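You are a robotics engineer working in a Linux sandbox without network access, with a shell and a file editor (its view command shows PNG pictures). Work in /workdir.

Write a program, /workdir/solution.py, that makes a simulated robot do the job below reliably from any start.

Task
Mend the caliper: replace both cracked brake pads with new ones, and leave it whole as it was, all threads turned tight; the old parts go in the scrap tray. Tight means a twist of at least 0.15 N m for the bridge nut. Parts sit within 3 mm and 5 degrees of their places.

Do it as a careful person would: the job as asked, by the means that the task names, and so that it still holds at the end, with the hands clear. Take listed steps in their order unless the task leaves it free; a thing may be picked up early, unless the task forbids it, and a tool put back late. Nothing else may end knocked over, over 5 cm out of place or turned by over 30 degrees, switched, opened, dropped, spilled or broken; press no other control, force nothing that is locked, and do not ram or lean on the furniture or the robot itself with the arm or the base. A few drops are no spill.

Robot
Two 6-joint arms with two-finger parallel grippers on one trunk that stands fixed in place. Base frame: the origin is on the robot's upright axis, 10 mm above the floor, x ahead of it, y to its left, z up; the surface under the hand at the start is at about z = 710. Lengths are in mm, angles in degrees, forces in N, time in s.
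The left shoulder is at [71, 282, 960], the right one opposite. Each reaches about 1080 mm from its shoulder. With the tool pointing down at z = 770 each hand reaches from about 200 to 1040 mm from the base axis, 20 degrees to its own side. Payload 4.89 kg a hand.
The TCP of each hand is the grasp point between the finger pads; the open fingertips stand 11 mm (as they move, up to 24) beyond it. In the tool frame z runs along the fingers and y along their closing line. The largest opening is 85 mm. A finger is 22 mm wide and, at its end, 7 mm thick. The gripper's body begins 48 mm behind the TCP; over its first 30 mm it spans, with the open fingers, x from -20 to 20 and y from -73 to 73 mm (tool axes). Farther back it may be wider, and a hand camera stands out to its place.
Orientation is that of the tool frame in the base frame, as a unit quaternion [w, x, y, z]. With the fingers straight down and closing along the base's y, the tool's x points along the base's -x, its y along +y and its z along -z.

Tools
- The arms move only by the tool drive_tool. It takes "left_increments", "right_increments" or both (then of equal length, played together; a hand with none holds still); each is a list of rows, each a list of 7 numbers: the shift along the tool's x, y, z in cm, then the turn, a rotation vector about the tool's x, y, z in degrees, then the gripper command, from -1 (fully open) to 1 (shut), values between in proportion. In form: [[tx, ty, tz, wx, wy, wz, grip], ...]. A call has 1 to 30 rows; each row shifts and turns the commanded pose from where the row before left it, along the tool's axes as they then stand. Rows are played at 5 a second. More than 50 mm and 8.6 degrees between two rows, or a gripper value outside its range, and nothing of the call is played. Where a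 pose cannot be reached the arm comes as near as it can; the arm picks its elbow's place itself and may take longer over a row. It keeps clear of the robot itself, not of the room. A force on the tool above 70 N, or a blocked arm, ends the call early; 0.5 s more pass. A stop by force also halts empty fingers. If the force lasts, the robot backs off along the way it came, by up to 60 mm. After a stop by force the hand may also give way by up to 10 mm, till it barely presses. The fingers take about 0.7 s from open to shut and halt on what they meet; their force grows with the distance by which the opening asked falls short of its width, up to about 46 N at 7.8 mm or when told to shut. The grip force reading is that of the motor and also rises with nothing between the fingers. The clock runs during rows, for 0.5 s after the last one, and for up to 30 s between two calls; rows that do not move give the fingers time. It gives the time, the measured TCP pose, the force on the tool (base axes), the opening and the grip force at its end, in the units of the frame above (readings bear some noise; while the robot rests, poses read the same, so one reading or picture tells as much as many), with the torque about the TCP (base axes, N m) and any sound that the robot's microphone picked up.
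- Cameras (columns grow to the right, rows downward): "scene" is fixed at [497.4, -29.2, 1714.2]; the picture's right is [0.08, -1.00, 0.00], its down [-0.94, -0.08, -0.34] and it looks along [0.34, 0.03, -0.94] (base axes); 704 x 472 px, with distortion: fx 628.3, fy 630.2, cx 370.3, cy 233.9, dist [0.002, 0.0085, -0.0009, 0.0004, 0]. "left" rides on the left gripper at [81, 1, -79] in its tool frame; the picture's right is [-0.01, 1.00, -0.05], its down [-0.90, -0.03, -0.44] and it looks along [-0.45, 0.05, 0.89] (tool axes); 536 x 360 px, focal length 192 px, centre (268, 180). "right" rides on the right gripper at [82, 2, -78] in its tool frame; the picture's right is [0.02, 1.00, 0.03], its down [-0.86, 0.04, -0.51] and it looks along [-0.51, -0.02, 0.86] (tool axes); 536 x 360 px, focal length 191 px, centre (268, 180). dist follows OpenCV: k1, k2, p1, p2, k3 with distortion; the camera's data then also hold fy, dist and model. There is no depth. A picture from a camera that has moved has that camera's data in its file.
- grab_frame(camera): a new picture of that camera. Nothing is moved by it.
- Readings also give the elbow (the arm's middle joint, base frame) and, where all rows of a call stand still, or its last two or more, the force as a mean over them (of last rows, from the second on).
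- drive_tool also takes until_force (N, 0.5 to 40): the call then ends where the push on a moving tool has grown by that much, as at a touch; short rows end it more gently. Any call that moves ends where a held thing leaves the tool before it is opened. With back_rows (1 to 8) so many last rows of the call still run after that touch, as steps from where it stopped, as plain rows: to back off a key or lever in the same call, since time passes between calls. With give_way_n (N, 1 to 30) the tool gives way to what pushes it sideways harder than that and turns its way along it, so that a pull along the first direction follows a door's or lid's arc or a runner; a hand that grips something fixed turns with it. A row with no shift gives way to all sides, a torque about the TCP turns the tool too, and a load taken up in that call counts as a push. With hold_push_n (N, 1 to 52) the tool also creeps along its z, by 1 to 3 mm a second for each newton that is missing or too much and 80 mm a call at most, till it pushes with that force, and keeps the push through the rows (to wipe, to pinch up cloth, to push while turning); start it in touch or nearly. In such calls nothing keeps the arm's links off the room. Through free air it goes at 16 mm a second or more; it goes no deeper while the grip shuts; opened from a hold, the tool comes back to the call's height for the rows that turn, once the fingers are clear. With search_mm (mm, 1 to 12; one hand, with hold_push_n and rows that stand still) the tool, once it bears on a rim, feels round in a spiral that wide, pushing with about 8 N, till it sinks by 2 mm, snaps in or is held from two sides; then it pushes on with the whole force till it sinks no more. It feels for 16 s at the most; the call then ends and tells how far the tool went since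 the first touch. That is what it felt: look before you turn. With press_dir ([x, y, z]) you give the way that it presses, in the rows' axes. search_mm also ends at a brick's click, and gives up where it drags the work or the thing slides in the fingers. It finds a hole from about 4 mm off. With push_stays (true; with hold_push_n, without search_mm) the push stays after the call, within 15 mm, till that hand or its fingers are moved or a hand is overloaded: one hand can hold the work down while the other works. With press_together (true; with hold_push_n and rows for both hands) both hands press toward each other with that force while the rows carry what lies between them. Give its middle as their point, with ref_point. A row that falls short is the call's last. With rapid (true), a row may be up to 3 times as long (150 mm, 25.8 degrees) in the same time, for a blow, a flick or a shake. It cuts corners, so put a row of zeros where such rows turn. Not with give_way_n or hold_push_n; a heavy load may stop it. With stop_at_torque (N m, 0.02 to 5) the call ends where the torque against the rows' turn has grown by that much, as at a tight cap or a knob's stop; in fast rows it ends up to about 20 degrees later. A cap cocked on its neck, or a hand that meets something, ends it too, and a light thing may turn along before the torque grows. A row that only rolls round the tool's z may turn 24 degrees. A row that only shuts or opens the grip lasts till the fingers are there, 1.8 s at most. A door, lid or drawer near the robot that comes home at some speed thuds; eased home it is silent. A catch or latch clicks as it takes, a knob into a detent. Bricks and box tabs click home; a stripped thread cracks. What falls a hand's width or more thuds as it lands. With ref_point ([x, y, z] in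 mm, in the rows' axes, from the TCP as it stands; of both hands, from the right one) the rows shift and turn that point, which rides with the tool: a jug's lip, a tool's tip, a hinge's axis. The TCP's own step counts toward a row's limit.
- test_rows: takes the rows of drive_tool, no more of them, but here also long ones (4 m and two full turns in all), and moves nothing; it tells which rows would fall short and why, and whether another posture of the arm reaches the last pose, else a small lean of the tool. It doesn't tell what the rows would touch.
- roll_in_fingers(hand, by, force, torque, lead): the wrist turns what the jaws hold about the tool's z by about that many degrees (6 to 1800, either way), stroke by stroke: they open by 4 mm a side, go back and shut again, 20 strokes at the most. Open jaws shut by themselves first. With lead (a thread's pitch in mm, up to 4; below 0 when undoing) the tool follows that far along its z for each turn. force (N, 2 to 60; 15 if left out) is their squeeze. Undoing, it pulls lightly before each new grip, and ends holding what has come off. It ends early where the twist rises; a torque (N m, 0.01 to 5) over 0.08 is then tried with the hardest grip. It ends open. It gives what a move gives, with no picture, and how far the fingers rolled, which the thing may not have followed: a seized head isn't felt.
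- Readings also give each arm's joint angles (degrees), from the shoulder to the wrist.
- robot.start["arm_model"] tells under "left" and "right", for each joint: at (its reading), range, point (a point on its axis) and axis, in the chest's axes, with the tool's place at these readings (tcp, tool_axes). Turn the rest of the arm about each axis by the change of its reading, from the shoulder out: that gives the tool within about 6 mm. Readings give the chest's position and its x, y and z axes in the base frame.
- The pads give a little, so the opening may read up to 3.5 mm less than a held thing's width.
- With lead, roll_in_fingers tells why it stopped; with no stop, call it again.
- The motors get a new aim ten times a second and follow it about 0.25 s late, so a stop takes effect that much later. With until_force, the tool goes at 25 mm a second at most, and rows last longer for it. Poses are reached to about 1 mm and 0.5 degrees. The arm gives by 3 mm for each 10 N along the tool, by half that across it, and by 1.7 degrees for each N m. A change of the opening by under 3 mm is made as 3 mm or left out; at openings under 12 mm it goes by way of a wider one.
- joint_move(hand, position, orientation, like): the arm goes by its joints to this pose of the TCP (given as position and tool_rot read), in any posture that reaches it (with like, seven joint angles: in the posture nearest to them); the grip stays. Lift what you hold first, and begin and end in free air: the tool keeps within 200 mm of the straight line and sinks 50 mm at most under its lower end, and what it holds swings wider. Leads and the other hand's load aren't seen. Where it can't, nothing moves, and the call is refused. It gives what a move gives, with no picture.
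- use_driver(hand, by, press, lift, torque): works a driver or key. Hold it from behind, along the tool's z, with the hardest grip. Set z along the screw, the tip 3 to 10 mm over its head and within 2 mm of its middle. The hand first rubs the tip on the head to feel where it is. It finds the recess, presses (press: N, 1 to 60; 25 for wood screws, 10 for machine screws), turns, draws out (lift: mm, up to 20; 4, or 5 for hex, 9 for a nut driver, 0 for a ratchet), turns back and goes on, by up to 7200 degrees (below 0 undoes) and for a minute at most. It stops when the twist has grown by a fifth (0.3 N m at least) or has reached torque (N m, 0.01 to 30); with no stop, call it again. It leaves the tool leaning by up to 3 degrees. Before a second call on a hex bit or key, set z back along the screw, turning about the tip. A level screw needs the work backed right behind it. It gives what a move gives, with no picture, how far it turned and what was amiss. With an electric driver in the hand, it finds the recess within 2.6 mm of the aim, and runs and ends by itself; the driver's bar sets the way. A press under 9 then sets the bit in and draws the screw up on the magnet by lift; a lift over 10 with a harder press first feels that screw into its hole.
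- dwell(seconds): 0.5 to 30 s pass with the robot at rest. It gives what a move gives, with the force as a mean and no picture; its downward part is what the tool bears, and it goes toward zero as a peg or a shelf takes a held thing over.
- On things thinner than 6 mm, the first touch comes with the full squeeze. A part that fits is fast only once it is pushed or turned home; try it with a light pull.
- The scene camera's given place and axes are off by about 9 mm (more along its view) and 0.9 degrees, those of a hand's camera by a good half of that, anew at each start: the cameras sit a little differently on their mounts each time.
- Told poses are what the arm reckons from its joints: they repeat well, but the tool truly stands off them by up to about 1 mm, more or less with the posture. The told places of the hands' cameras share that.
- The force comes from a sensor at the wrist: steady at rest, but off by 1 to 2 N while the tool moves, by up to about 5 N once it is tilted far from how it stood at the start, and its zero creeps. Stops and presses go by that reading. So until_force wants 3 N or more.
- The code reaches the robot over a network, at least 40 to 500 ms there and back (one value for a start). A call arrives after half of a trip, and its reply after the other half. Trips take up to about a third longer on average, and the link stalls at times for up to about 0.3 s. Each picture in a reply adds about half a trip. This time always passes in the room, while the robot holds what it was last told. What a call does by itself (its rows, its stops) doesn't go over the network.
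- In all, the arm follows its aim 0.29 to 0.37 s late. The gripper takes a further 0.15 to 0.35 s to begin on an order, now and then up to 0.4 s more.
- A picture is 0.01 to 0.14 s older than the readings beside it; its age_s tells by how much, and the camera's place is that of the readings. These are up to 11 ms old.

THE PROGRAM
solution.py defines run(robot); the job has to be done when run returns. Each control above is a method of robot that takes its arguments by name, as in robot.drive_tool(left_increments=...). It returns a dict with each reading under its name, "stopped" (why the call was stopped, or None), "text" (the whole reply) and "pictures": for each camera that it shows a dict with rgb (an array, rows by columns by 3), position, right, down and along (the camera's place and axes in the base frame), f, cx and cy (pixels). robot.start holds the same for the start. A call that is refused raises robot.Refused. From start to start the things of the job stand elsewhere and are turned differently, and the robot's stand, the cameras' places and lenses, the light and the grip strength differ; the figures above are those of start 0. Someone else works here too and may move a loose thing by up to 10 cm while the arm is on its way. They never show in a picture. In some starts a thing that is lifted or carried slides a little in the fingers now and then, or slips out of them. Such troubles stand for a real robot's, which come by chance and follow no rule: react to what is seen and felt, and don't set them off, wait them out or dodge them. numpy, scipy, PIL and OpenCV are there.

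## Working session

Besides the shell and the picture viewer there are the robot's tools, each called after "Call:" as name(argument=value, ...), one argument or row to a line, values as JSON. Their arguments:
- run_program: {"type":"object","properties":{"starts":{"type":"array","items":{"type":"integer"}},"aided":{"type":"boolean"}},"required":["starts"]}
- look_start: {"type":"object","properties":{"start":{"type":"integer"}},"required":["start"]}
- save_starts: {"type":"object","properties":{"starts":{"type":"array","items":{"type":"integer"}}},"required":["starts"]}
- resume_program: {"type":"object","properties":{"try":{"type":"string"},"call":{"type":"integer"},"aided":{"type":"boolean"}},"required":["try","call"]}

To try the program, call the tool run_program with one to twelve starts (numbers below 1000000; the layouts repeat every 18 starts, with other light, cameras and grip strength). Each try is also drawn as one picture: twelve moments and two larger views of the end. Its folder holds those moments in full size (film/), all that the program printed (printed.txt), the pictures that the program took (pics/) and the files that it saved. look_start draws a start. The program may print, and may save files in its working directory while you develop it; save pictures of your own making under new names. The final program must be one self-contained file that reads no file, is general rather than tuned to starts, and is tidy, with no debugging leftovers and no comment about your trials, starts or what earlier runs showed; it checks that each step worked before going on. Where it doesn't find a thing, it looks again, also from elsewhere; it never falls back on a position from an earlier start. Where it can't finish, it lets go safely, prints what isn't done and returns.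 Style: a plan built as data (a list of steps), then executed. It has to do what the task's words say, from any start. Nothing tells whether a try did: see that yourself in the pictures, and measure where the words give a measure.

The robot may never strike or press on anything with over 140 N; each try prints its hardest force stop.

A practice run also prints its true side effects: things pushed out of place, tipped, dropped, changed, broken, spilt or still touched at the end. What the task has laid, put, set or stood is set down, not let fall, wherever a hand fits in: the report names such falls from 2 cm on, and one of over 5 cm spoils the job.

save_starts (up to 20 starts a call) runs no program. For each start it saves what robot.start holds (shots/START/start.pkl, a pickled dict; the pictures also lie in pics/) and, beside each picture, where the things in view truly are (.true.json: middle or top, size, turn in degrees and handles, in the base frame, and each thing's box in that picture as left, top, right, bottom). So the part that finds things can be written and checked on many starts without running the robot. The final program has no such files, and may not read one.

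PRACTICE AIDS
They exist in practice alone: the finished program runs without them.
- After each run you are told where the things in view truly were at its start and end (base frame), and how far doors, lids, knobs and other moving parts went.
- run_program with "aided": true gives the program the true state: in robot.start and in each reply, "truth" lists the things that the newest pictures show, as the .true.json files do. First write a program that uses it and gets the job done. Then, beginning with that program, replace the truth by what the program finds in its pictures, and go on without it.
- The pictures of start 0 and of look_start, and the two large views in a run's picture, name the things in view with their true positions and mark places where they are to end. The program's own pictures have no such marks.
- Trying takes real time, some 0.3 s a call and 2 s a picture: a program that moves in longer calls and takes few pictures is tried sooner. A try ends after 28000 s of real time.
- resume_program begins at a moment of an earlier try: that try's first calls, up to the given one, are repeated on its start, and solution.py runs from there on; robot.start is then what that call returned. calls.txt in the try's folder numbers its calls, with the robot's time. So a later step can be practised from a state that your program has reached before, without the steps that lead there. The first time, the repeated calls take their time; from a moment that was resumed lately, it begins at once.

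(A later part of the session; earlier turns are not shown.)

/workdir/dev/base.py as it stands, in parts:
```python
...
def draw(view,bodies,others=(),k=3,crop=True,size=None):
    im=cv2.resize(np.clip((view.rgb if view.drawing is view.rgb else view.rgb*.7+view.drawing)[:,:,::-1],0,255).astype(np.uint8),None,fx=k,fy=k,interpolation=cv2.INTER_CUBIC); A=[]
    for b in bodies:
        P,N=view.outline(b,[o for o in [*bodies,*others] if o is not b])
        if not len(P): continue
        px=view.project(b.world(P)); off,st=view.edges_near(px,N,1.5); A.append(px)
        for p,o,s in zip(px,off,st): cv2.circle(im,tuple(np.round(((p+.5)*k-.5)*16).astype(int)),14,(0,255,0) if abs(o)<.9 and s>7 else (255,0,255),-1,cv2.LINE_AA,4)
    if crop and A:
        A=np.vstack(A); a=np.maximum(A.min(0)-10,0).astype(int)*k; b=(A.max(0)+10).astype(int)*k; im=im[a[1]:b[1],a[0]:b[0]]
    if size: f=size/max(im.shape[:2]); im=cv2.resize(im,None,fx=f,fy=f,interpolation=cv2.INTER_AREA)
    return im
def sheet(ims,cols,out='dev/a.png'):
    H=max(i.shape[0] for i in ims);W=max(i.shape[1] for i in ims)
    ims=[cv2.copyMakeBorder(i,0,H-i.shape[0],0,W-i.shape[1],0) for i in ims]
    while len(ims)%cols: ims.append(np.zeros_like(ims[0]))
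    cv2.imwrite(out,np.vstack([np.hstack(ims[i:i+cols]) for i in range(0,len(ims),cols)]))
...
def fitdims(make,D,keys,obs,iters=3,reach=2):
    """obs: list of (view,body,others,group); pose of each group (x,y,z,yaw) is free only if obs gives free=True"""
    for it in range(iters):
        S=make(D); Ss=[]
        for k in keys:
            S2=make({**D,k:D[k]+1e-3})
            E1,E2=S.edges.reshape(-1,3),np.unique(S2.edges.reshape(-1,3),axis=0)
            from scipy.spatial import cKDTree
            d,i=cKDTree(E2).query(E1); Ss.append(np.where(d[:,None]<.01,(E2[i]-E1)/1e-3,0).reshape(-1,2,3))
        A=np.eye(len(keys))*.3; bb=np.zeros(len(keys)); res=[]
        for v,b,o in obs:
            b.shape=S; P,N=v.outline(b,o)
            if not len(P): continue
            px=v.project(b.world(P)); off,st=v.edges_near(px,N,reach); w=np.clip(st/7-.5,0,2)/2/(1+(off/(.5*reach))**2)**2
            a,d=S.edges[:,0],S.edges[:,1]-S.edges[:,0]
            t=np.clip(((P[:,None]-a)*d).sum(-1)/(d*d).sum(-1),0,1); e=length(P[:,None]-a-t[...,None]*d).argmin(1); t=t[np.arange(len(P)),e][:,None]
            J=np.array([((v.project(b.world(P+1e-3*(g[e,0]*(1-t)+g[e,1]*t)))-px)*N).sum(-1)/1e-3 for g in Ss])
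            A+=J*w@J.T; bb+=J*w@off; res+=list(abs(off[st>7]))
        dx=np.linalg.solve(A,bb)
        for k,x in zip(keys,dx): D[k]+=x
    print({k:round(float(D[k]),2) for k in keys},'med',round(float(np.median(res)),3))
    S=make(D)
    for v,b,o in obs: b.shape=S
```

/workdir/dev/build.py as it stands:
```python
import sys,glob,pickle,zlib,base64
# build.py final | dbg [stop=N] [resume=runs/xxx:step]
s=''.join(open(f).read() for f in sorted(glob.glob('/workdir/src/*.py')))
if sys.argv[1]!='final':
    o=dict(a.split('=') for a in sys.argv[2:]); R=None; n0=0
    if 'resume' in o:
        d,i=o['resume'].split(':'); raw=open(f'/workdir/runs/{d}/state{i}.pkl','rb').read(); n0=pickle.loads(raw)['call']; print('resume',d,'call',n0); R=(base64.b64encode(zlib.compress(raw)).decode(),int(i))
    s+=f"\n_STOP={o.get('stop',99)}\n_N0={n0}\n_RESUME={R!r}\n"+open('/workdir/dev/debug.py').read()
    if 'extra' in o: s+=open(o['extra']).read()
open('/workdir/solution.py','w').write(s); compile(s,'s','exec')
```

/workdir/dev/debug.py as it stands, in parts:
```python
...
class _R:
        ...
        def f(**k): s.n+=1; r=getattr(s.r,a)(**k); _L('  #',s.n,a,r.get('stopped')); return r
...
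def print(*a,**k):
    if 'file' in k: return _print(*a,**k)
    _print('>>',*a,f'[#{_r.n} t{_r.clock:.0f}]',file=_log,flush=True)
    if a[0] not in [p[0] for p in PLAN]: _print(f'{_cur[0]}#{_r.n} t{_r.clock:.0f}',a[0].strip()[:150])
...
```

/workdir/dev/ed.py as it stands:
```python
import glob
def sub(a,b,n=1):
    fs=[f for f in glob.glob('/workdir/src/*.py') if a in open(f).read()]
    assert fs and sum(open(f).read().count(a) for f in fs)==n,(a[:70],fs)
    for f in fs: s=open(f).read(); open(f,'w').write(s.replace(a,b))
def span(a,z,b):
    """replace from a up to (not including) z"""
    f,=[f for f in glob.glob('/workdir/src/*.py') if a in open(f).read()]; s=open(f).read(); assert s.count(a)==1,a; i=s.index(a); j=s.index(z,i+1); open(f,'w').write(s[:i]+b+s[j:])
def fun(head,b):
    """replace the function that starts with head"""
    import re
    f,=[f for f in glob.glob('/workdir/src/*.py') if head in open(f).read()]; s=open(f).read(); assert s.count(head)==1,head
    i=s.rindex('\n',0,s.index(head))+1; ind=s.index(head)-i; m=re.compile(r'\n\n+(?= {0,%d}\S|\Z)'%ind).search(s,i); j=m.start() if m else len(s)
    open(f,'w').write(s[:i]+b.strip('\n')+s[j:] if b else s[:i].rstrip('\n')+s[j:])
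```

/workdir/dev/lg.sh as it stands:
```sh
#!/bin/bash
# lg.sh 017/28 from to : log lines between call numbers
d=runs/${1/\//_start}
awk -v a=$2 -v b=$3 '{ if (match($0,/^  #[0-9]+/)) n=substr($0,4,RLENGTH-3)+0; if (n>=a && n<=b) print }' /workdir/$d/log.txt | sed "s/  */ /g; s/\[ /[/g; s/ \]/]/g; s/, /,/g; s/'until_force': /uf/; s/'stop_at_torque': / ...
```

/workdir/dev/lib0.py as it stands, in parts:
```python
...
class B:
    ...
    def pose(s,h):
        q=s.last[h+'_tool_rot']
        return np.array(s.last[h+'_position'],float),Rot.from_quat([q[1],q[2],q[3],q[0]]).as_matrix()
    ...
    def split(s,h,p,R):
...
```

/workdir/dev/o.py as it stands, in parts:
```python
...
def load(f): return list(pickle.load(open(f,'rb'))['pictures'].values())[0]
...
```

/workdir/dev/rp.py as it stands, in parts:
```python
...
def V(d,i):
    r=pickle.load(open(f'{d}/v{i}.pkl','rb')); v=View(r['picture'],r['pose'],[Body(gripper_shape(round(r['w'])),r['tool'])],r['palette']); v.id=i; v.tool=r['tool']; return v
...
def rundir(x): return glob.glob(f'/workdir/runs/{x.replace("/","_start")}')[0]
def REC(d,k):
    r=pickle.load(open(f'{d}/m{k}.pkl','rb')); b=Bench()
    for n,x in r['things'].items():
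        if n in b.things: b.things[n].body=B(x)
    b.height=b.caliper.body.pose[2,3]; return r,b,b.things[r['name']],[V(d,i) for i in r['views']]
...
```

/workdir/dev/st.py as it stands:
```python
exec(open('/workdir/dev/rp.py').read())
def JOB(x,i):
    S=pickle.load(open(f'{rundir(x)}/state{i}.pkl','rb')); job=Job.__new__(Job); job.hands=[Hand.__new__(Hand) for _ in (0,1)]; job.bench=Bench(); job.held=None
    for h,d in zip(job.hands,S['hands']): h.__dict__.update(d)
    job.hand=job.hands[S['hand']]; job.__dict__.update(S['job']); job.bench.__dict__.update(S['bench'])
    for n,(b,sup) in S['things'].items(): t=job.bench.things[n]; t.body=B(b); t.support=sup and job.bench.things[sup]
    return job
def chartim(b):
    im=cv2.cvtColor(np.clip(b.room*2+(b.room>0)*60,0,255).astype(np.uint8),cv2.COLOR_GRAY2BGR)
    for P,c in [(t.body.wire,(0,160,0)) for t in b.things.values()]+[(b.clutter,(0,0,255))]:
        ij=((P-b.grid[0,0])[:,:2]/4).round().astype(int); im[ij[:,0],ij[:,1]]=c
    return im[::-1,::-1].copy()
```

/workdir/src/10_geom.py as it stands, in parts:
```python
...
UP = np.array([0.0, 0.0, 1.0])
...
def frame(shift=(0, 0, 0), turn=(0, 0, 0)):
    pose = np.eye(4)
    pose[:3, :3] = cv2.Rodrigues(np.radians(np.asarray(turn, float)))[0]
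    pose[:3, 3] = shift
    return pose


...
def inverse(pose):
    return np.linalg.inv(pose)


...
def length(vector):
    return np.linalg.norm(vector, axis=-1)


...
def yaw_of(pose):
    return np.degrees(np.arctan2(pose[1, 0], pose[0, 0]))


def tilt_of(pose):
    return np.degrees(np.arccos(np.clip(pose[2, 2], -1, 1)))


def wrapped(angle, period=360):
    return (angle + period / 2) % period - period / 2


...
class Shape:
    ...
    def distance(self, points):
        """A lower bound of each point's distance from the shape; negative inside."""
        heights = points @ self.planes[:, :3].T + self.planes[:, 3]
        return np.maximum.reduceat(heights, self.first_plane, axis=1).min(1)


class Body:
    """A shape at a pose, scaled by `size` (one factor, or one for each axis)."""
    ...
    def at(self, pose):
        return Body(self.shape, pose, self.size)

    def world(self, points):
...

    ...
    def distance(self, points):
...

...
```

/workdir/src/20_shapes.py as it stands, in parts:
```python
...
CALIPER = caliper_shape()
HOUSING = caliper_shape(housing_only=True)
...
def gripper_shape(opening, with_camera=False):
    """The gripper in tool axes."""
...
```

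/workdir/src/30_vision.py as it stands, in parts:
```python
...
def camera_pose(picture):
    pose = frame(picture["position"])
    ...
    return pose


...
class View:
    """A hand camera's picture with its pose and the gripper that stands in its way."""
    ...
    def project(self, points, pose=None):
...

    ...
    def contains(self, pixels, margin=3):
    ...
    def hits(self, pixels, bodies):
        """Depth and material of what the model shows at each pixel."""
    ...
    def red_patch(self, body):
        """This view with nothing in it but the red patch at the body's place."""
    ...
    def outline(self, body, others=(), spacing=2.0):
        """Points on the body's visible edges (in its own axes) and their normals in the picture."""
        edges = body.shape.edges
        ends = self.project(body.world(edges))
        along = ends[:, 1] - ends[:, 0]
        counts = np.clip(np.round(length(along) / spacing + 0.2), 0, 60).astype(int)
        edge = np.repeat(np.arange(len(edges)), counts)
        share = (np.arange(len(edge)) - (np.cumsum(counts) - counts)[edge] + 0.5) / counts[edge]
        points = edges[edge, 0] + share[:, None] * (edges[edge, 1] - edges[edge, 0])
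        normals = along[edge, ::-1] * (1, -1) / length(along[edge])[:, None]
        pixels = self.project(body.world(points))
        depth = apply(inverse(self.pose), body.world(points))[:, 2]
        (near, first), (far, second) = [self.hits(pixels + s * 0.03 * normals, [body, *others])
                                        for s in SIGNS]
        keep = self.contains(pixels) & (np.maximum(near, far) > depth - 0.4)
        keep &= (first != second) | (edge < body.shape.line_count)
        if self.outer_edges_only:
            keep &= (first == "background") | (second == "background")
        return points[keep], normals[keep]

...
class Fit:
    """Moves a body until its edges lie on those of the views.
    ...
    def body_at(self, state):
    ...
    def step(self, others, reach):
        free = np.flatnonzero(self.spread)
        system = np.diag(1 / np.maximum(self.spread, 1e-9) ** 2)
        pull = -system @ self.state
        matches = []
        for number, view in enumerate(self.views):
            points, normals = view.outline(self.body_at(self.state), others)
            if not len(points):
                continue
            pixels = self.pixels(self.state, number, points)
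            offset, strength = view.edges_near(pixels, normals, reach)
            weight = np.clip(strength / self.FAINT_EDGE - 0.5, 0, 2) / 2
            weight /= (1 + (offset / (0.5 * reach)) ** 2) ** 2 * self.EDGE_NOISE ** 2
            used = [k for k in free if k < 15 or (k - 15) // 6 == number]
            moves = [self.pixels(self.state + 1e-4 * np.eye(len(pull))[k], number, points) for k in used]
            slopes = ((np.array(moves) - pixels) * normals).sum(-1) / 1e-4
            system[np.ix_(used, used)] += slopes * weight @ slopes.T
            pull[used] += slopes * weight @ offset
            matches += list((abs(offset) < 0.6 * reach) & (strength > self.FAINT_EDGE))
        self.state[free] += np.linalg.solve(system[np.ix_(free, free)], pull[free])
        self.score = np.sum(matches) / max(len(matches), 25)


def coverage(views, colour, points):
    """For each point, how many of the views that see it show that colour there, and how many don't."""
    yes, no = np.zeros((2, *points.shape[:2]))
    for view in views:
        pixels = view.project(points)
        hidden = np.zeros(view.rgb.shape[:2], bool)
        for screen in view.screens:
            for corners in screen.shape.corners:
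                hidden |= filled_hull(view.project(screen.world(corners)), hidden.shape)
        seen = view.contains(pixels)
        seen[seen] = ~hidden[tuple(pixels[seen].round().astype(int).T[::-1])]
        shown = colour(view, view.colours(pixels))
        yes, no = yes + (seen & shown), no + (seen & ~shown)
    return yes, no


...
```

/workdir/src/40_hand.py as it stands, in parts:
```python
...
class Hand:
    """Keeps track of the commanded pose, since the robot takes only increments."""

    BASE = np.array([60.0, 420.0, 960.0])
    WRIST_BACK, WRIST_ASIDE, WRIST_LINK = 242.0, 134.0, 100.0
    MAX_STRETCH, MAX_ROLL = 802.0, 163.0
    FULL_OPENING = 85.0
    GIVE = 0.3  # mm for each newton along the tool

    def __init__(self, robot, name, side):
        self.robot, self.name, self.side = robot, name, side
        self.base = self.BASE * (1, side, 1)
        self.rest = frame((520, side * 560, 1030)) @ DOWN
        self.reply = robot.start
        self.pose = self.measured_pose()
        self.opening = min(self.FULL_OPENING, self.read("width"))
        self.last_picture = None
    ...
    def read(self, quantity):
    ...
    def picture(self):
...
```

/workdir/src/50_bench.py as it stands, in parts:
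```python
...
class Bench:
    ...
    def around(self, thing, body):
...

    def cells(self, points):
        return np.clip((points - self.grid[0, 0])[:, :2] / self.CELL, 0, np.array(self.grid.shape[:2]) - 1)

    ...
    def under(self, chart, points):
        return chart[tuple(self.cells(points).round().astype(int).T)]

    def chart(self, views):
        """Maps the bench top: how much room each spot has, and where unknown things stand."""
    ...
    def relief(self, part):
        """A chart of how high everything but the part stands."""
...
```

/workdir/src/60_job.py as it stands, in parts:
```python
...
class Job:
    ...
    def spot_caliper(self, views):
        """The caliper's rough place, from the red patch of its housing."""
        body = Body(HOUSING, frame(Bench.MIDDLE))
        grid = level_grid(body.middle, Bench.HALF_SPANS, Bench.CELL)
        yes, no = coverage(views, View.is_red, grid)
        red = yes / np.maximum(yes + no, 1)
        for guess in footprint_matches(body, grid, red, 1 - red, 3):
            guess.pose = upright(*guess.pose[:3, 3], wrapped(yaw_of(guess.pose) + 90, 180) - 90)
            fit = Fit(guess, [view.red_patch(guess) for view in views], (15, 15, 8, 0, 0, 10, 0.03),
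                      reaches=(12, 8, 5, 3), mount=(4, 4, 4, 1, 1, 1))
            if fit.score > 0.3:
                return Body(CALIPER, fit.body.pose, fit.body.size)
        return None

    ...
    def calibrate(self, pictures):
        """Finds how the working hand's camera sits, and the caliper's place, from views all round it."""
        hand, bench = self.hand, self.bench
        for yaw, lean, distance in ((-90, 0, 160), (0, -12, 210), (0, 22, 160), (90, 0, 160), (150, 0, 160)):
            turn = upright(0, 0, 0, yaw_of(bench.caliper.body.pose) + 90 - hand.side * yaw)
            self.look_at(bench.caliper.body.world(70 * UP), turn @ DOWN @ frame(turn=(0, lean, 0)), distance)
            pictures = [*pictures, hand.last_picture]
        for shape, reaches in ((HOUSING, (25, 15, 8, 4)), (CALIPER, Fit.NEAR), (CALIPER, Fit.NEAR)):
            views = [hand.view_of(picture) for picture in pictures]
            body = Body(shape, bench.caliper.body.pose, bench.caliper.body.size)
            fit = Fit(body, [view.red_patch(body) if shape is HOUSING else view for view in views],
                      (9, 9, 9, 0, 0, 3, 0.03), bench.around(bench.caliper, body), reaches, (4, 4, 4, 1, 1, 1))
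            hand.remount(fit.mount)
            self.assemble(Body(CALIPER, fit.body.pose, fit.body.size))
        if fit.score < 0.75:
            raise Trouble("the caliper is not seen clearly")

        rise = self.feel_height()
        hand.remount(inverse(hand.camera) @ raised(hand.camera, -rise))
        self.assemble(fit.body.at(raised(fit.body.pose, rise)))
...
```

```bash
cd /workdir && ls runs/026_start10/pics | grep right.png | tr '\n' ' '; cat > dev/cal.py <<'EOF'
exec(open('/workdir/dev/rp.py').read())
def PIC(f):
    p=json.load(open(f[:-4]+'.json')); p['rgb']=cv2.imread(f)[:,:,::-1].copy(); return p
def TRUE(d,name):
    T=json.load(open(d+'/pics/000_scene.true.json')) if glob.glob(d+'/pics/000_scene.true.json') else pickle.load(open(d+'/m1.pkl','rb'))['truth']
    return [t for t in T if t['name']==name and 'centre' in t]
def PICS(d,h):
    fs=sorted(glob.glob(f'{d}/pics/*_{h}.png')); return [PIC(f) for f in fs[2:9]]
def VIEWS(d,h,ps,corr=np.eye(4)):
    ids=sorted(int(f.split('/v')[-1][:-4]) for f in glob.glob(d+'/v*.pkl'))
    for i in ids:
        r=pickle.load(open(f'{d}/v{i}.pkl','rb'))
        if np.array_equal(r['picture']['rgb'],ps[0]['rgb']): break
    cam=inverse(r['tool'])@camera_pose(ps[0])
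    return [View(p,camera_pose(p)@corr,[Body(gripper_shape(85),camera_pose(p)@inverse(cam))],None) for p in ps]
EOF
cat > dev/t2.py <<'EOF'
exec(open('/workdir/dev/cal.py').read())
d=rundir('026/10'); ps=PICS(d,'right'); vs=VIEWS(d,'right',ps)
j=Job.__new__(Job); g=j.spot_caliper(vs[:2]); print(g.pose[:3,3],yaw_of(g.pose),g.size,TRUE(d,'brake caliper'))
b=Body(HOUSING,g.pose,g.size)
sheet([draw(v.red_patch(b),[b],size=400,crop=False) for v in vs],4,'/workdir/dev/a.png')
EOF
python dev/t2.py
```

```text
000_right.png 002_right.png 006_right.png 008_right.png 011_right.png 014_right.png 016_right.png 019_right.png 021_right.png 027_right.png 029_right.png 032_right.png 035_right.png 037_right.png 040_right.png 042_right.png 048_right.png 050_right.png 053_right.png 056_right.png 058_right.png 061_right.png 063_right.png [788.69 188.3  739.37] -99.33686480514828 [0.92 0.92 0.92] [{'name': 'brake caliper', 'centre': [784.0, 177.0, 772.0], 'size': [219.0, 162.0, 93.0], 'yaw': -97.0, 'tilt': 0, 'foot_top_z': [726.0, 819.0]}]
```

View /workdir/dev/a.png

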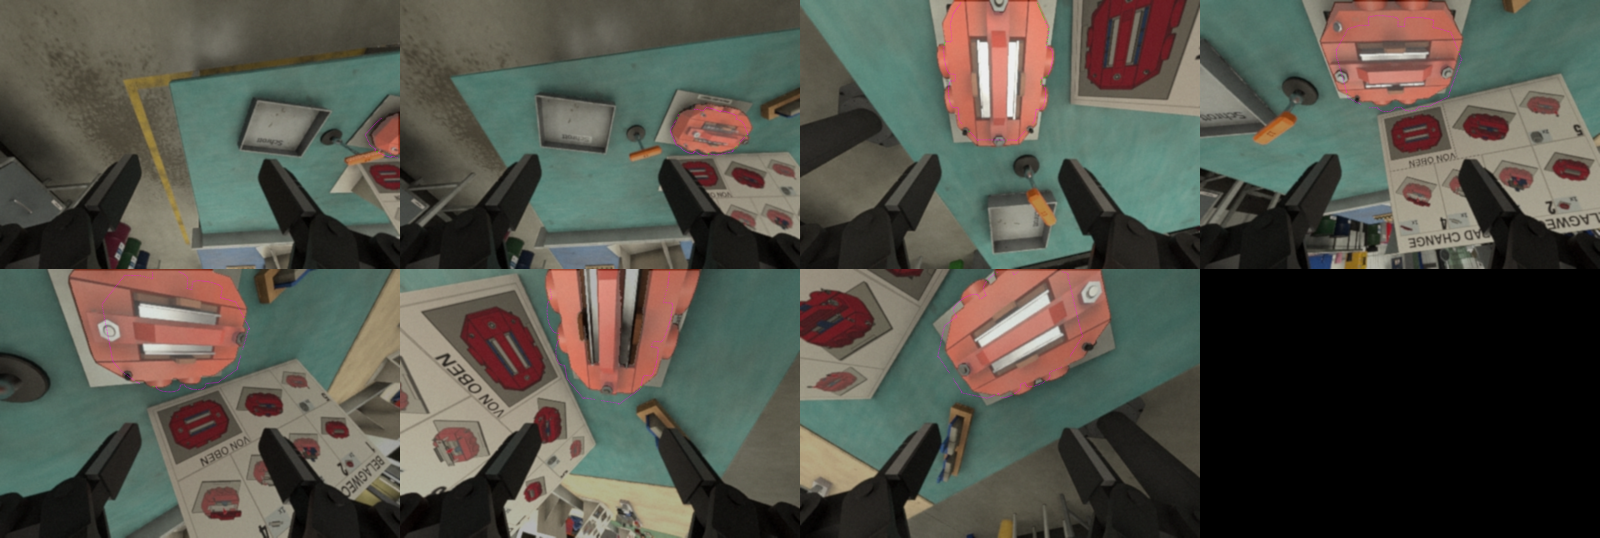

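```bash
cd /workdir && cat > dev/t2.py <<'EOF'
exec(open('/workdir/dev/cal.py').read())
j=Job.__new__(Job)
for s in (10,8,3,1,6,15):
  d=rundir(f'026/{s}'); ps=PICS(d,'right'); T=TRUE(d,'brake caliper')[0]; out=[]
  for dz in (0,-12,12):
    vs=VIEWS(d,'right',ps,frame((0,0,dz))); g=j.spot_caliper(vs[:2]); b=Body(HOUSING,g.pose,g.size); rp=[v.red_patch(b) for v in vs]
    for mount,re in (((4,4,4,1,1,1),(25,15,8,4)),((5,5,12,.6,.6,.6),(25,15,8,4)),((5,5,12,.6,.6,.6),(40,30,25,20,15,10,6,4))):
      f=Fit(b,rp,(9,9,9,0,0,3,.03),(),re,mount); out.append(f"{f.score:.2f}/{f.state[11]+dz:.0f}")
    out.append('|')
  print(s,*out)
EOF
python dev/t2.py
```

```text
10 0.40/12 0.40/14 0.72/24 | 0.24/1 0.25/3 0.36/9 | 0.76/22 0.76/23 0.85/24 |
8 0.91/18 0.91/19 0.91/19 | 0.59/10 0.59/11 0.88/20 | 0.91/20 0.91/20 0.92/19 |
3 0.95/-10 0.96/-10 0.95/-10 | 0.95/-11 0.95/-11 0.95/-11 | 0.95/-9 0.96/-10 0.95/-10 |
1 0.94/11 0.94/11 0.93/11 | 0.94/10 0.94/11 0.94/11 | 0.95/11 0.95/11 0.95/11 |
6 0.93/-4 0.93/-4 0.93/-4 | 0.92/-7 0.92/-6 0.92/-6 | 0.82/-3 0.81/-4 0.92/-4 |
15 0.88/3 0.88/3 0.87/3 | 0.83/0 0.83/1 0.83/1 | 0.88/3 0.88/3 0.88/3 |
```

```bash
cd /workdir && cat > dev/t2.py <<'EOF'
exec(open('/workdir/dev/cal.py').read())
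j=Job.__new__(Job)
for s in (10,8,3,6,15):
  d=rundir(f'026/{s}'); ps=PICS(d,'right'); T=TRUE(d,'brake caliper')[0]; out=[]
  for dz in (0,-12,20):
    C=frame((0,0,dz)); vs=VIEWS(d,'right',ps,C); g=j.spot_caliper(vs[:2]); b=Body(HOUSING,g.pose,g.size); rp=[v.red_patch(b) for v in vs]
    for re in ((60,50,40,30,25,20),(20,15,10,6,4)):
      f=Fit(b,rp,(9,9,9,0,0,3,.03),(),re,(5,5,10,.7,.7,.7)); b=f.body; C=C@f.mount
      for v in rp: v.pose=v.pose@f.mount
      out.append(f"{f.score:.2f}/{C[2,3]:.0f}")
    out.append('|')
  print(s,*out)
EOF
python dev/t2.py
```

```text
10 0.89/17 0.91/24 | 0.85/13 0.75/21 | 0.97/25 0.93/24 |
8 0.97/20 0.94/20 | 0.93/15 0.93/19 | 0.99/21 0.94/20 |
3 0.99/-11 0.95/-11 | 0.99/-11 0.95/-11 | 0.99/-9 0.95/-11 |
6 0.98/-4 0.93/-6 | 0.98/-5 0.93/-6 | 0.98/-3 0.93/-6 |
15 0.98/3 0.88/3 | 0.95/1 0.88/2 | 0.99/3 0.88/3 |
```

```bash
cd /workdir && python - <<'EOF'
exec(open('/workdir/dev/ed.py').read())
sub('''        for shape, reaches in ((HOUSING, (25, 15, 8, 4)), (CALIPER, Fit.NEAR), (CALIPER, Fit.NEAR)):
''','''        for shape, reaches in ((HOUSING, (60, 50, 40, 30, 25, 20)), (HOUSING, (20, 15, 10, 8, 6, 4)),
                               (CALIPER, Fit.NEAR), (CALIPER, Fit.NEAR)):
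''')
sub('''                      (9, 9, 9, 0, 0, 3, 0.03), bench.around(bench.caliper, body), reaches, (4, 4, 4, 1, 1, 1))''','''                      (9, 9, 9, 0, 0, 3, 0.03), bench.around(bench.caliper, body), reaches, hand.MOUNT_ERROR)''')
sub('''reaches=(12, 8, 5, 3), mount=(4, 4, 4, 1, 1, 1))''','''reaches=(12, 8, 5, 3), mount=Hand.MOUNT_ERROR)''')
sub('''    FULL_OPENING = 85.0
''','''    FULL_OPENING = 85.0
    MOUNT_ERROR = (5, 5, 10, 0.7, 0.7, 0.7)  # how far the camera may sit from its told pose
''')
EOF
python dev/build.py dbg
```

```text
(no output)
```

Call:
run_program(
  starts=[3,6],
  aided=true,
)

```text
start 3: the program ran to its end; ended at 523 s after 230 calls; force stops 0; side effects: none; picture: runs/027_start3/film.png
truly, at the start (base frame, mm): new brake pad middle [633.0, 389.0, 754.0], turned -52.0 degrees; new brake pad middle [567.0, 472.0, 754.0], turned -52.0 degrees; pad spring middle [688.0, 133.0, 785.0], turned -91.0 degrees; caliper bridge middle [688.0, 133.0, 794.0], turned -91.0 degrees; bridge nut middle [689.0, 197.0, 797.0], turned -91.0 degrees; bridge nut middle [687.0, 68.0, 797.0], turned -91.0 degrees; cracked brake pad middle [707.0, 132.0, 765.0], turned -91.0 degrees; cracked brake pad middle [669.0, 133.0, 765.0], turned 89.0 degrees; scrap tray top [690.0, -175.0, 717.0], turned -70.0 degrees; pad rack middle [600.0, 430.0, 725.0], turned -52.0 degrees; brake caliper middle [688.0, 133.0, 760.0], turned -91.0 degrees; scrap tray middle [690.0, -175.0, 731.0], turned -70.0 degrees; socket wrench middle [855.0, -133.0, 774.0], turned -45.0 degrees
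truly, at the end (base frame, mm): new brake pad middle [633.0, 389.0, 754.0], turned -52.0 degrees; new brake pad middle [567.0, 472.0, 754.0], turned -52.0 degrees; pad spring middle [688.0, 133.0, 785.0], turned -91.0 degrees; caliper bridge middle [707.0, 132.0, 805.0], turned -90.0 degrees; bridge nut middle [719.0, 300.0, 718.0], turned 29.0 degrees; bridge nut middle [641.0, -20.0, 718.0], turned 30.0 degrees; cracked brake pad middle [669.0, 133.0, 765.0], turned 89.0 degrees; scrap tray top [690.0, -175.0, 717.0], turned -70.0 degrees; pad rack middle [600.0, 430.0, 725.0], turned -52.0 degrees
3#167 t362 the left arm was stopped: stopped in row 6 (left hand): the held thing left the tool; the commanded pose is now the measured one
3#186 t409 the bridge is not found
3#206 t461 the bridge is not found
3#226 t514 the bridge is not found
3#230 t523 Not done: take off the bridge; take off the spring; scrap the near cracked pad; scrap the far cracked pad; fit the far new pad; fit the near new pad;

start 6: the program ran to its end; ended at 592 s after 235 calls; force stops 0; side effects: none; picture: runs/027_start6/film.png
truly, at the start (base frame, mm): new brake pad middle [551.0, 383.0, 763.0], turned -110.0 degrees; new brake pad middle [587.0, 484.0, 763.0], turned -110.0 degrees; pad spring middle [671.0, 197.0, 795.0], turned -71.0 degrees; caliper bridge middle [671.0, 197.0, 804.0], turned -71.0 degrees; bridge nut middle [650.0, 259.0, 807.0], turned -71.0 degrees; bridge nut middle [691.0, 135.0, 807.0], turned -71.0 degrees; cracked brake pad middle [689.0, 203.0, 775.0], turned -71.0 degrees; cracked brake pad middle [652.0, 191.0, 775.0], turned 109.0 degrees; scrap tray top [666.0, -142.0, 726.0], turned -80.0 degrees; pad rack middle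 [569.0, 433.0, 733.0], turned -110.0 degrees; scrap tray middle [666.0, -142.0, 740.0], turned -80.0 degrees; socket wrench middle [811.0, -64.0, 783.0], turned -111.0 degrees; brake caliper middle [671.0, 197.0, 769.0], turned -71.0 degrees; wrench stand middle [811.0, -64.0, 734.0], turned -111.0 degrees
truly, at the end (base frame, mm): new brake pad middle [551.0, 383.0, 763.0], turned -110.0 degrees; new brake pad middle [587.0, 484.0, 763.0], turned -110.0 degrees; pad spring middle [560.0, 81.0, 728.0], turned -71.0 degrees; caliper bridge middle [780.0, 320.0, 735.0], turned -71.0 degrees; bridge nut middle [640.0, 380.0, 727.0], turned 109.0 degrees; bridge nut middle [680.0, 20.0, 727.0], turned 49.0 degrees; cracked brake pad middle [689.0, 203.0, 775.0], turned -71.0 degrees; cracked brake pad middle [652.0, 190.0, 775.0], turned 109.0 degrees; scrap tray top [666.0, -142.0, 726.0], turned -80.0 degrees; pad rack middle [569.0, 433.0, 733.0], turned -110.0 degrees
5#201 t441 the near old pad slipped from the fingers
5#227 t514 the near old pad is out of reach
5#229 t518 the near old pad is out of reach
5#231 t551 the near old pad is out of reach
5#235 t592 Not done: scrap the near cracked pad; scrap the far cracked pad; fit the far new pad; fit the near new pad; fit the spring; fit the bridge; put on the
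```

```bash
cd /workdir && dev/lg.sh 027/3 78 90 200; echo; dev/lg.sh 027/3 161 170 200; echo; dev/lg.sh 027/6 195 206 220
```

```text
 #78 t178 l n3 g20 p [689.9,196.8,823.6] F [0.2,-0.6,0.9] Mz 0.0 w 20.0 0.1 
 #79 t182 l n16 d[0 0 0.4] wz300 g20 p [689.5,197.0,823.6] F [0.5,-0.2,0.1] Mz 0.0 w 20.0 0.0 
 #80 t184 l n3 g0 p [689.4,197.1,823.6] F [0.1,0.7,0.5] Mz 0.01 w 12.4 70.6 
 #81 t187 l n13 d[0 0 -1] wz-300 g0 p [689.4,196.8,824.6] F [-3.2,-1.6,0.6] Mz 0.0 w 12.4 70.8 
 #82 t188 l n4 d[0 0 -2] g0 p [689.4,196.8,824.6] F [-0.2,-0.7,-5.6] Mz 0.01 w 12.4 70.7 
 #83 t189 l n1 d[0 0 2] g0 p [689.4,196.8,824.6] F [-0.9,-0.4,-0.6] Mz 0.0 w 12.4 70.6 
 #84 t191 l n3 g20 p [689.4,196.7,824.6] F [0.0,-0.8,0.4] Mz 0.0 w 20.0 0.0 
 #85 t195 l n16 d[0 0 0.4] wz300 g20 p [689.6,197.3,824.2] F [1.1,-0.1,0.6] Mz -0.01 w 20.0 0.1 
 #86 t197 l n3 g0 p [689.6,197.3,824.1] F [1.2,-0.1,1.0] Mz -0.01 w 12.4 70.5 
 #87 t200 l n13 d[0 0 -1] wz-300 g0 p [689.6,196.9,826.0] F [0.3,-0.4,0.7] Mz 0.02 w 12.4 70.6 
 #88 t201 l n4 d[0 0 -2] g0 p [689.8,196.8,827.8] F [0.0,-0.1,0.0] Mz 0.01 w 12.4 70.4 
 #89 t203 l n5 d[0 0 -19] g0 {uf30} p [689.6,196.8,846.9] F [0.2,-0.3,-0.3] Mz -0.01 w 12.4 70.5 
 #90 t209 l n26 d[-77.2 -9.4 92.5] wz155 g0 p [720.2,300.5,754.3] F [0.4,-0.8,0.1] Mz 0.0 w 12.4 70.5 
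 m9 HELD left nut v[91] NO [0.48] err [-0.9 -0.6 -1.8] yaw -0.7 tilt 0.4/1
 m10 HELD left nut v[91] ok [0.42,0.24,0.74,1.0] [1.5 3 -0.7 1.9 -1.1 0.1] err [2.2 -0.5 -2.5] yaw -0.6 tilt 2.5/1

 #161 t355 l n11 d[0 0 22] g24 {uf5} p [688.1,131.9,818.7] F [0.1,0.6,1.4] Mz 0.0 w 24.0 0.0 
 #162 t356 l n3 g0 p [688.1,131.9,818.7] F [0.1,0.8,1.0] Mz 0.01 w 13.2 70.7 
 #163 t358 l n5 d[0 0 -17] g0 {uf30} p [688.0,132.2,836.0] F [0.3,-0.1,-0.7] Mz -0.03 w 13.2 70.1 
 #164 t359 l n1 d[0 0 0.2] g0 p [688.1,132.2,835.5] F [0.0,-0.2,-0.8] Mz -0.02 w 13.2 70.5 
 cling [0.52]
 #166 t361 l n4 d[0 0 -15] g0 {uf30} p [688.3,131.9,850.1] F [-0.2,0.3,-1.5] Mz -0.01 w 13.2 71.6 
 #167 t362 l n19 d[9.7 151.9 84.4] g0 p [713.9,133.2,856.3] F [0.0,0.5,0.4] Mz 0.0 w 0.0 53.0 stopped in row 6 (left hand): the held thing left the tool; the commanded pose is now the measured one
>> the left arm was stopped: stopped in row 6 (left hand): the held thing left the tool; the commanded pose is now the measured one [#167 t362]
 #168 t364 l n3 g8 p [714.0,133.2,856.0] F [0.1,0.3,0.2] Mz 0.01 w 8.1 0.1 
 #169 t366 l n3 d[0 0 -9.4] g8 p [713.9,133.2,865.6] F [-0.1,-0.2,0.4] Mz -0.01 w 8.1 0.1 
 #170 t371 l n8 d[-56.2 4.9 -12.3] g24 p [718.3,77.3,877.7] F [0.4,0.3,0.2] Mz 0.0 w 24.0 0.0 
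 m23 bridge v[171] NO [0.28] err [6.8 1.1 26.3] yaw -0.6 tilt 0.3/57 BAD
 m24 bridge v[171] NO [0.41] err [6.8 1.1 26.3] yaw -0.6 tilt 0.3/57 BAD
 m25 bridge v[171] NO [] err [6.8 1.1 26.3] yaw -0.6 tilt 0.3/57 BAD

 #195 t432 r n10 d[70.3 -6.9 25.2] g18 p [646.4,188.9,849.6] F [-0.1,-0.1,-0.1] Mz 0.02 w 18.1 0.1 
 m33 near old pad v[196] ok [0.97] [-1 0 0 0 0 0.2] err [0 -0.8 -0.5] yaw -0.1 tilt 0.0/0
 m34 near old pad v[194,196] ok [0.97] [0.7 0 -0.2 0 0 -0.2] err [-0.2 -0.2 -0.7] yaw -0.3 tilt 0.0/0
 #197 t433 r n4 d[-0.3 0.2 10.1] g18 p [646.4,189.5,839.4] F [-0.3,0.1,-0.2] Mz 0.01 w 18.1 0.0 
 #198 t436 r n11 d[0 0 22] g18 {uf5} p [646.6,189.2,817.6] F [0.2,-0.2,-0.5] Mz 0.0 w 18.1 0.0 
 #199 t438 r n3 g0 p [646.5,189.2,817.4] F [0.1,-0.9,0.1] Mz 0.03 w 4.8 56.4 
 #200 t440 r n16 d[0 0 -61] g0 {uf30} p [646.5,189.3,843.1] F [-0.1,0.1,-0.7] Mz 0.01 w 0.0 47.0 stopped in row 7 (right hand): the held thing left the tool; the commanded pose is now the measured one
 #201 t441 r n2 g0 p [646.5,189.3,843.0] F [0.1,0.0,-0.6] Mz 0.0 w 0.0 47.4 
>> the near old pad slipped from the fingers [#201 t441]
 #202 t443 r n3 g8 p [646.5,189.3,843.0] F [0.1,0.1,-0.7] Mz 0.0 w 8.1 0.2 
 #203 t445 r n5 d[0 0 -30.9] g8 p [646.6,189.5,873.9] F [0.6,-0.4,-0.7] Mz -0.02 w 8.1 0.0 
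 #204 t448 r n8 d[-70.4 7.5 0] g18 p [616.4,253.7,874.4] F [0.1,-0.2,-0.2] Mz 0.0 w 18.1 0.1 
 m35 caliper v[205] ok [0.92] [0.2 0 -0.1 0 0 0] err [-0.4 -0.8 -0.2] yaw -0.3 tilt 0.0/0
 m36 near old pad v[205] NO [0.53] err [-0.1 0.6 24.9] yaw -0.3 tilt 0.0/0 BAD
 m37 near old pad v[205] NO [0.37] err [-0.1 0.6 24.9] yaw -0.3 tilt 0.0/0 BAD
 m38 near old pad v[205] NO [0.29,0.28,0.13,0.12,0.19,0.21,0.38,0.57] err [-0.1 0.6 24.9] yaw -0.3 tilt 0.0/0 BAD
 #206 t455 r n21 d[7.8 -81 -104.2] wz109 g85 p [689.4,190.5,979.0] F [0.1,0.2,-0.6] Mz 0.0 w 84.7 0.0 
 m39 near old pad v[207] NO [0.3] err [-0.1 0.6 24.9] yaw -0.3 tilt 0.0/0 BAD
 m40 near old pad v[207] NO [0.46] err [-0.1 0.6 24.9] yaw -0.3 tilt 0.0/0 BAD
 m41 near old pad v[207] NO [0.37,0.33,0.29,0.39,0.44,0.44,0.3,0.26] err [-0.1 0.6 24.9] yaw -0.3 tilt 0.0/0 BAD
```

```bash
cd /workdir
cat > /tmp/e2.py <<'EOF'
exec(open('/workdir/dev/ed.py').read())
sub('''        """Points on the body's visible edges (in its own axes) and their normals in the picture."""''',
    '''        """Points on the body's visible edges (in its own axes), their normals in the picture, and their edges."""''')
sub('return points[keep], normals[keep]','return points[keep], normals[keep], edges[edge[keep]]')
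sub('points, normals = view.outline(self.body_at(self.state), others)','points, normals, _ = view.outline(self.body_at(self.state), others)')
sub('''def coverage(views, colour, points):''','''class Swarm:
    """Finds a body that may lie any way up: many poses climb toward edges that no known thing explains."""

    DIRECTIONS, POINTS = 12, 48
    UNSEEN = 0.3  # what a hidden point counts for, where one on an edge counts 1

    def __init__(self, body, views, known, colour):
        self.views, self.random = views, np.random.default_rng(0)
        self.centred = body.at(frame(-body.shape.middle * body.size))
        self.distances = [self.edge_distances(view, known, colour) for view in views]
        self.depths = [self.depth_map(view, known) for view in views]
        self.sides, self.points, self.tangents = map(np.array, zip(*self.aspects()))

    def aspects(self):
        """The body's outline as seen from all sides."""
        view = copy.copy(self.views[0])
        view.screens = []
        for turn in Rotation.random(300, random_state=0).as_rotvec(degrees=True):
            view.pose = frame(turn=turn) @ frame(-200 * UP)
            points, _, edges = view.outline(self.centred, spacing=1)
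            chosen = np.linspace(0, len(points) - 1, self.POINTS).astype(int)
            along = edges[chosen, 1] - edges[chosen, 0]
            yield -view.pose[:3, 2], self.centred.world(points[chosen]), along / length(along)[:, None]

    def direction(self, x, y):
        return np.round(np.arctan2(y, x) / np.pi * self.DIRECTIONS).astype(int) % self.DIRECTIONS

    def edge_distances(self, view, known, colour):
        """For each direction, how far each pixel is from an unexplained edge that runs that way."""
        slopes = np.array([cv2.Sobel(view.rgb, -1, *order) for order in ((1, 0), (0, 1))])
        x, y = np.take_along_axis(slopes, np.hypot(*slopes).argmax(-1)[None, ..., None], -1)[..., 0]
        edges = cv2.Canny(x.astype(np.int16), y.astype(np.int16), 24, 48, L2gradient=True)
        edges[~ndimage.binary_dilation(colour(view, view.rgb), iterations=2)] = 0
        layers = [edges * (abs(wrapped(self.direction(-y, x) - k, self.DIRECTIONS)) <= 1)
                  for k in range(self.DIRECTIONS)]
        for body in known:
            points, normals, _ = view.outline(body, [other for other in known if other is not body])
            for pixel, k in zip(view.project(body.world(points)), self.direction(-normals[:, 1], normals[:, 0])):
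                for near in (k - 1, k, k + 1):
                    cv2.circle(layers[near % self.DIRECTIONS], pixel.round().astype(int), 2, 0, -1)
        return np.array([cv2.distanceTransform(255 - layer, cv2.DIST_L2, 3) for layer in layers])

    def depth_map(self, view, known):
        """How far the known things are, at every fourth pixel."""
        rows, columns = np.mgrid[2:view.rgb.shape[0] + 2:4, 2:view.rgb.shape[1] + 2:4]
        return view.hits(np.column_stack([columns.ravel(), rows.ravel()]), known)[0].reshape(rows.shape)

    def likeness(self, places, turns, blur):
        """How well the pictures bear out each pose, give or take `blur` pixels."""
        total = 0
        for view, distances, depths in zip(self.views, self.distances, self.depths):
            eye, axes = view.pose[:3, 3], view.pose[:3, :3]
            side = (np.einsum("ni,nij->nj", eye - places, turns) @ self.sides.T).argmax(1)
            to_camera = turns.transpose(0, 2, 1) @ axes
            points = self.points[side] @ to_camera + ((places - eye) @ axes)[:, None]
            tangents = self.tangents[side] @ to_camera
            flat = points[..., :2] / np.maximum(points[..., 2:], 1)
            direction = self.direction(*np.moveaxis(tangents[..., :2] - flat * tangents[..., 2:], -1, 0))
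            pixels = flat * view.focal + view.centre
            seen = view.contains(pixels)
            column, row = np.moveaxis((pixels + 0.5).astype(int), -1, 0) * seen
            seen &= points[..., 2] < depths[row // 4, column // 4] + 8
            total += np.where(seen, np.exp(-distances[direction, row, column] / blur), self.UNSEEN).mean(1)
        return total

    def best(self, places, turns, count=10):
        """Lets the poses (places of the middle, rotation matrices) climb; returns the best distinct bodies."""
        radius = length(self.centred.points).max()
        agility = 1 / np.maximum(length(np.ptp(self.centred.points, axis=0) * (1 - np.eye(3))) / 2, 1)
        for keep, blur in ((3000, 5), (1000, 3.5), (300, 2.5), (100, 1.5)):
            scores = np.concatenate([self.likeness(places[k:k + 3000], turns[k:k + 3000], blur)
                                     for k in range(0, len(places), 3000)])
            order = np.argsort(-scores)[:keep]
            places, turns, scores = places[order], turns[order], scores[order]
            for _ in range(int(100 / blur)):
                steps = self.random.normal(0, 0.7 * blur, (keep, 6)) * (self.random.random((keep, 6)) < 0.5)
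                trial = places + steps[:, :3], turns @ Rotation.from_rotvec(1.5 * agility * steps[:, 3:]).as_matrix()
                new = self.likeness(*trial, blur)
                better = new > scores
                places[better], turns[better], scores[better] = trial[0][better], trial[1][better], new[better]
        bodies = []
        for k in np.argsort(-scores):
            pose = frame(places[k], Rotation.from_matrix(turns[k]).as_rotvec(degrees=True))
            body = self.centred.at(pose @ self.centred.pose)
            if all(other.distance(body.points).max() > 1 + radius / 30 for other in bodies):
                bodies.append(body)
        return bodies[:count]


def coverage(views, colour, points):''')
sub('''    def cells(self, points):''','''    def tumbles(self, part, spot, count=40000):
        """Ways in which a part may have come to rest near a spot: places of its middle, and rotations."""
        random = np.random.default_rng(0)
        wildness = random.choice((0.4, 1, 2.2), (count, 1))
        yaw, pitch, x, y = (random.normal(0, (25, 20, 25, 25), (count, 4)) * wildness).T
        roll, flat = random.uniform(-180, 180, count), random.random(count) < 0.4
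        angles = yaw + yaw_of(part.body.pose), pitch * ~flat, np.where(flat, 90 * np.round(roll / 90), roll)
        turns = Rotation.from_euler("ZYX", np.column_stack(angles), degrees=True).as_matrix()
        places = np.column_stack([spot[0] + x, spot[1] + y, 0 * x])
        wire = random.choice(part.body.shape.wire - part.body.shape.middle, 60) * part.body.size
        points = wire @ turns.transpose(0, 2, 1) + places[:, None]
        on_top = (self.under(self.relief(part), points) - points[..., 2]).max(1)
        places[:, 2] = np.maximum(on_top - random.exponential(12, count), self.height - points[..., 2].min(1))
        return places, turns

    def cells(self, points):''')
sub('np.clip((points - self.grid[0, 0])[:, :2] / self.CELL','np.clip((points - self.grid[0, 0])[..., :2] / self.CELL')
sub('return chart[tuple(self.cells(points).round().astype(int).T)]','return chart[tuple(np.moveaxis(self.cells(points).round().astype(int), -1, 0))]')
EOF
python /tmp/e2.py; sed -i 's/P,N=view.outline/P,N,_=view.outline/; s/P,N=v.outline/P,N,_=v.outline/' dev/base.py
grep -E "^  m" runs/027_start3/log.txt | sed -n 23,36p | cut -c1-50 | tr '\n' ';'; grep -E "^  m" runs/022_start6/log.txt | sed -n 9,16p | cut -c1-150
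cat > dev/t2.py <<'EOF'
exec(open('/workdir/dev/st.py').read())
ims=[]
for x,st,m,ids in (('027/3',3,23,(171,173,175,177)),):
    d=rundir(x); job=JOB(x,st); b=job.bench; r,b2,th,_=REC(d,m); part=b.things[th.name]; part.body=th.body; vs=[V(d,i) for i in ids]
    t=time.time(); sw=Swarm(part.body,vs,b.around(part,part.body),View.is_red); t1=time.time(); T=b.tumbles(part,part.body.middle); t2=time.time(); G=sw.best(*T); print(t1-t,t2-t1,time.time()-t2)
    F=[Fit(g,vs,(3,3,3,8,3,3),b.around(part,g)) for g in G]
    for f in F: print(round(f.score,2),f.body.middle,round(tilt_of(f.body.pose)))
    f=max(F,key=lambda f:f.score); ims+=[draw(v,[f.body],b.around(part,f.body),k=4,size=380) for v in vs]
sheet(ims,4,'/workdir/dev/a.png')
EOF
python dev/t2.py
```

```text
  m23 bridge v[171] NO [0.28]  err [ 6.8  1.1 26.3;  m24 bridge v[171] NO [0.41]  err [ 6.8  1.1 26.3;  m25 bridge v[171] NO []  err [ 6.8  1.1 26.3] ya;  m26 bridge v[173] NO [0.29]  err [ 6.8  1.1 26.3;  m27 bridge v[173] NO [0.37]  err [ 6.8  1.1 26.3;  m28 bridge v[173] NO [0.43, 0.35, 0.61]  err [ 6;  m29 bridge v[175] NO [0.42]  err [ 6.8  1.1 26.3;  m30 bridge v[175] NO [0.42]  err [ 6.8  1.1 26.3;  m31 bridge v[175] NO []  err [ 6.8  1.1 26.3] ya;  m32 bridge v[177] NO [0.38]  err [ 6.8  1.1 26.3;  m33 bridge v[177] NO [0.49]  err [ 6.8  1.1 26.3;  m34 bridge v[177] NO [0.49, 0.6]  err [ 6.8  1.1;  m35 bridge v[179, 181] NO [0.22, 0.51, 0.24]  er;  m36 bridge v[184, 186] NO [0.34, 0.34, 0.31, 0.2;  m9 left nut v[86] NO [0.11, 0.1, 0.1]  err [-102.6  -10.6   49.9] yaw 7.7 tilt 0.4/0 BAD 0.0s
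  m10 left nut v[86] NO [0.17, 0.18, 0.15]  err [-102.6  -10.6   49.9] yaw 7.7 tilt 0.4/0 BAD 0.1s
  m11 left nut v[86] ok [0.86] [ 2.3 -0.2 -0.   0.   0.   3.3] err [-0.1 -0.5  1.6] yaw -18.8 tilt 0.0/0 0.0s
0.6682498455047607 0.2203841209411621 2.471369981765747
0.84 [708.05 131.01 805.64] 132
0.83 [708.   131.24 805.17] 131
0.83 [708.   131.99 805.38] 131
0.87 [707.85 131.82 804.3 ] 127
0.85 [708.09 130.55 805.9 ] 133
0.85 [707.9  131.8  804.28] 128
0.84 [707.35 132.07 806.09] 116
0.84 [707.93 131.87 804.62] 129
0.83 [707.25 132.25 806.89] 114
0.85 [707.45 132.15 804.72] 118
```

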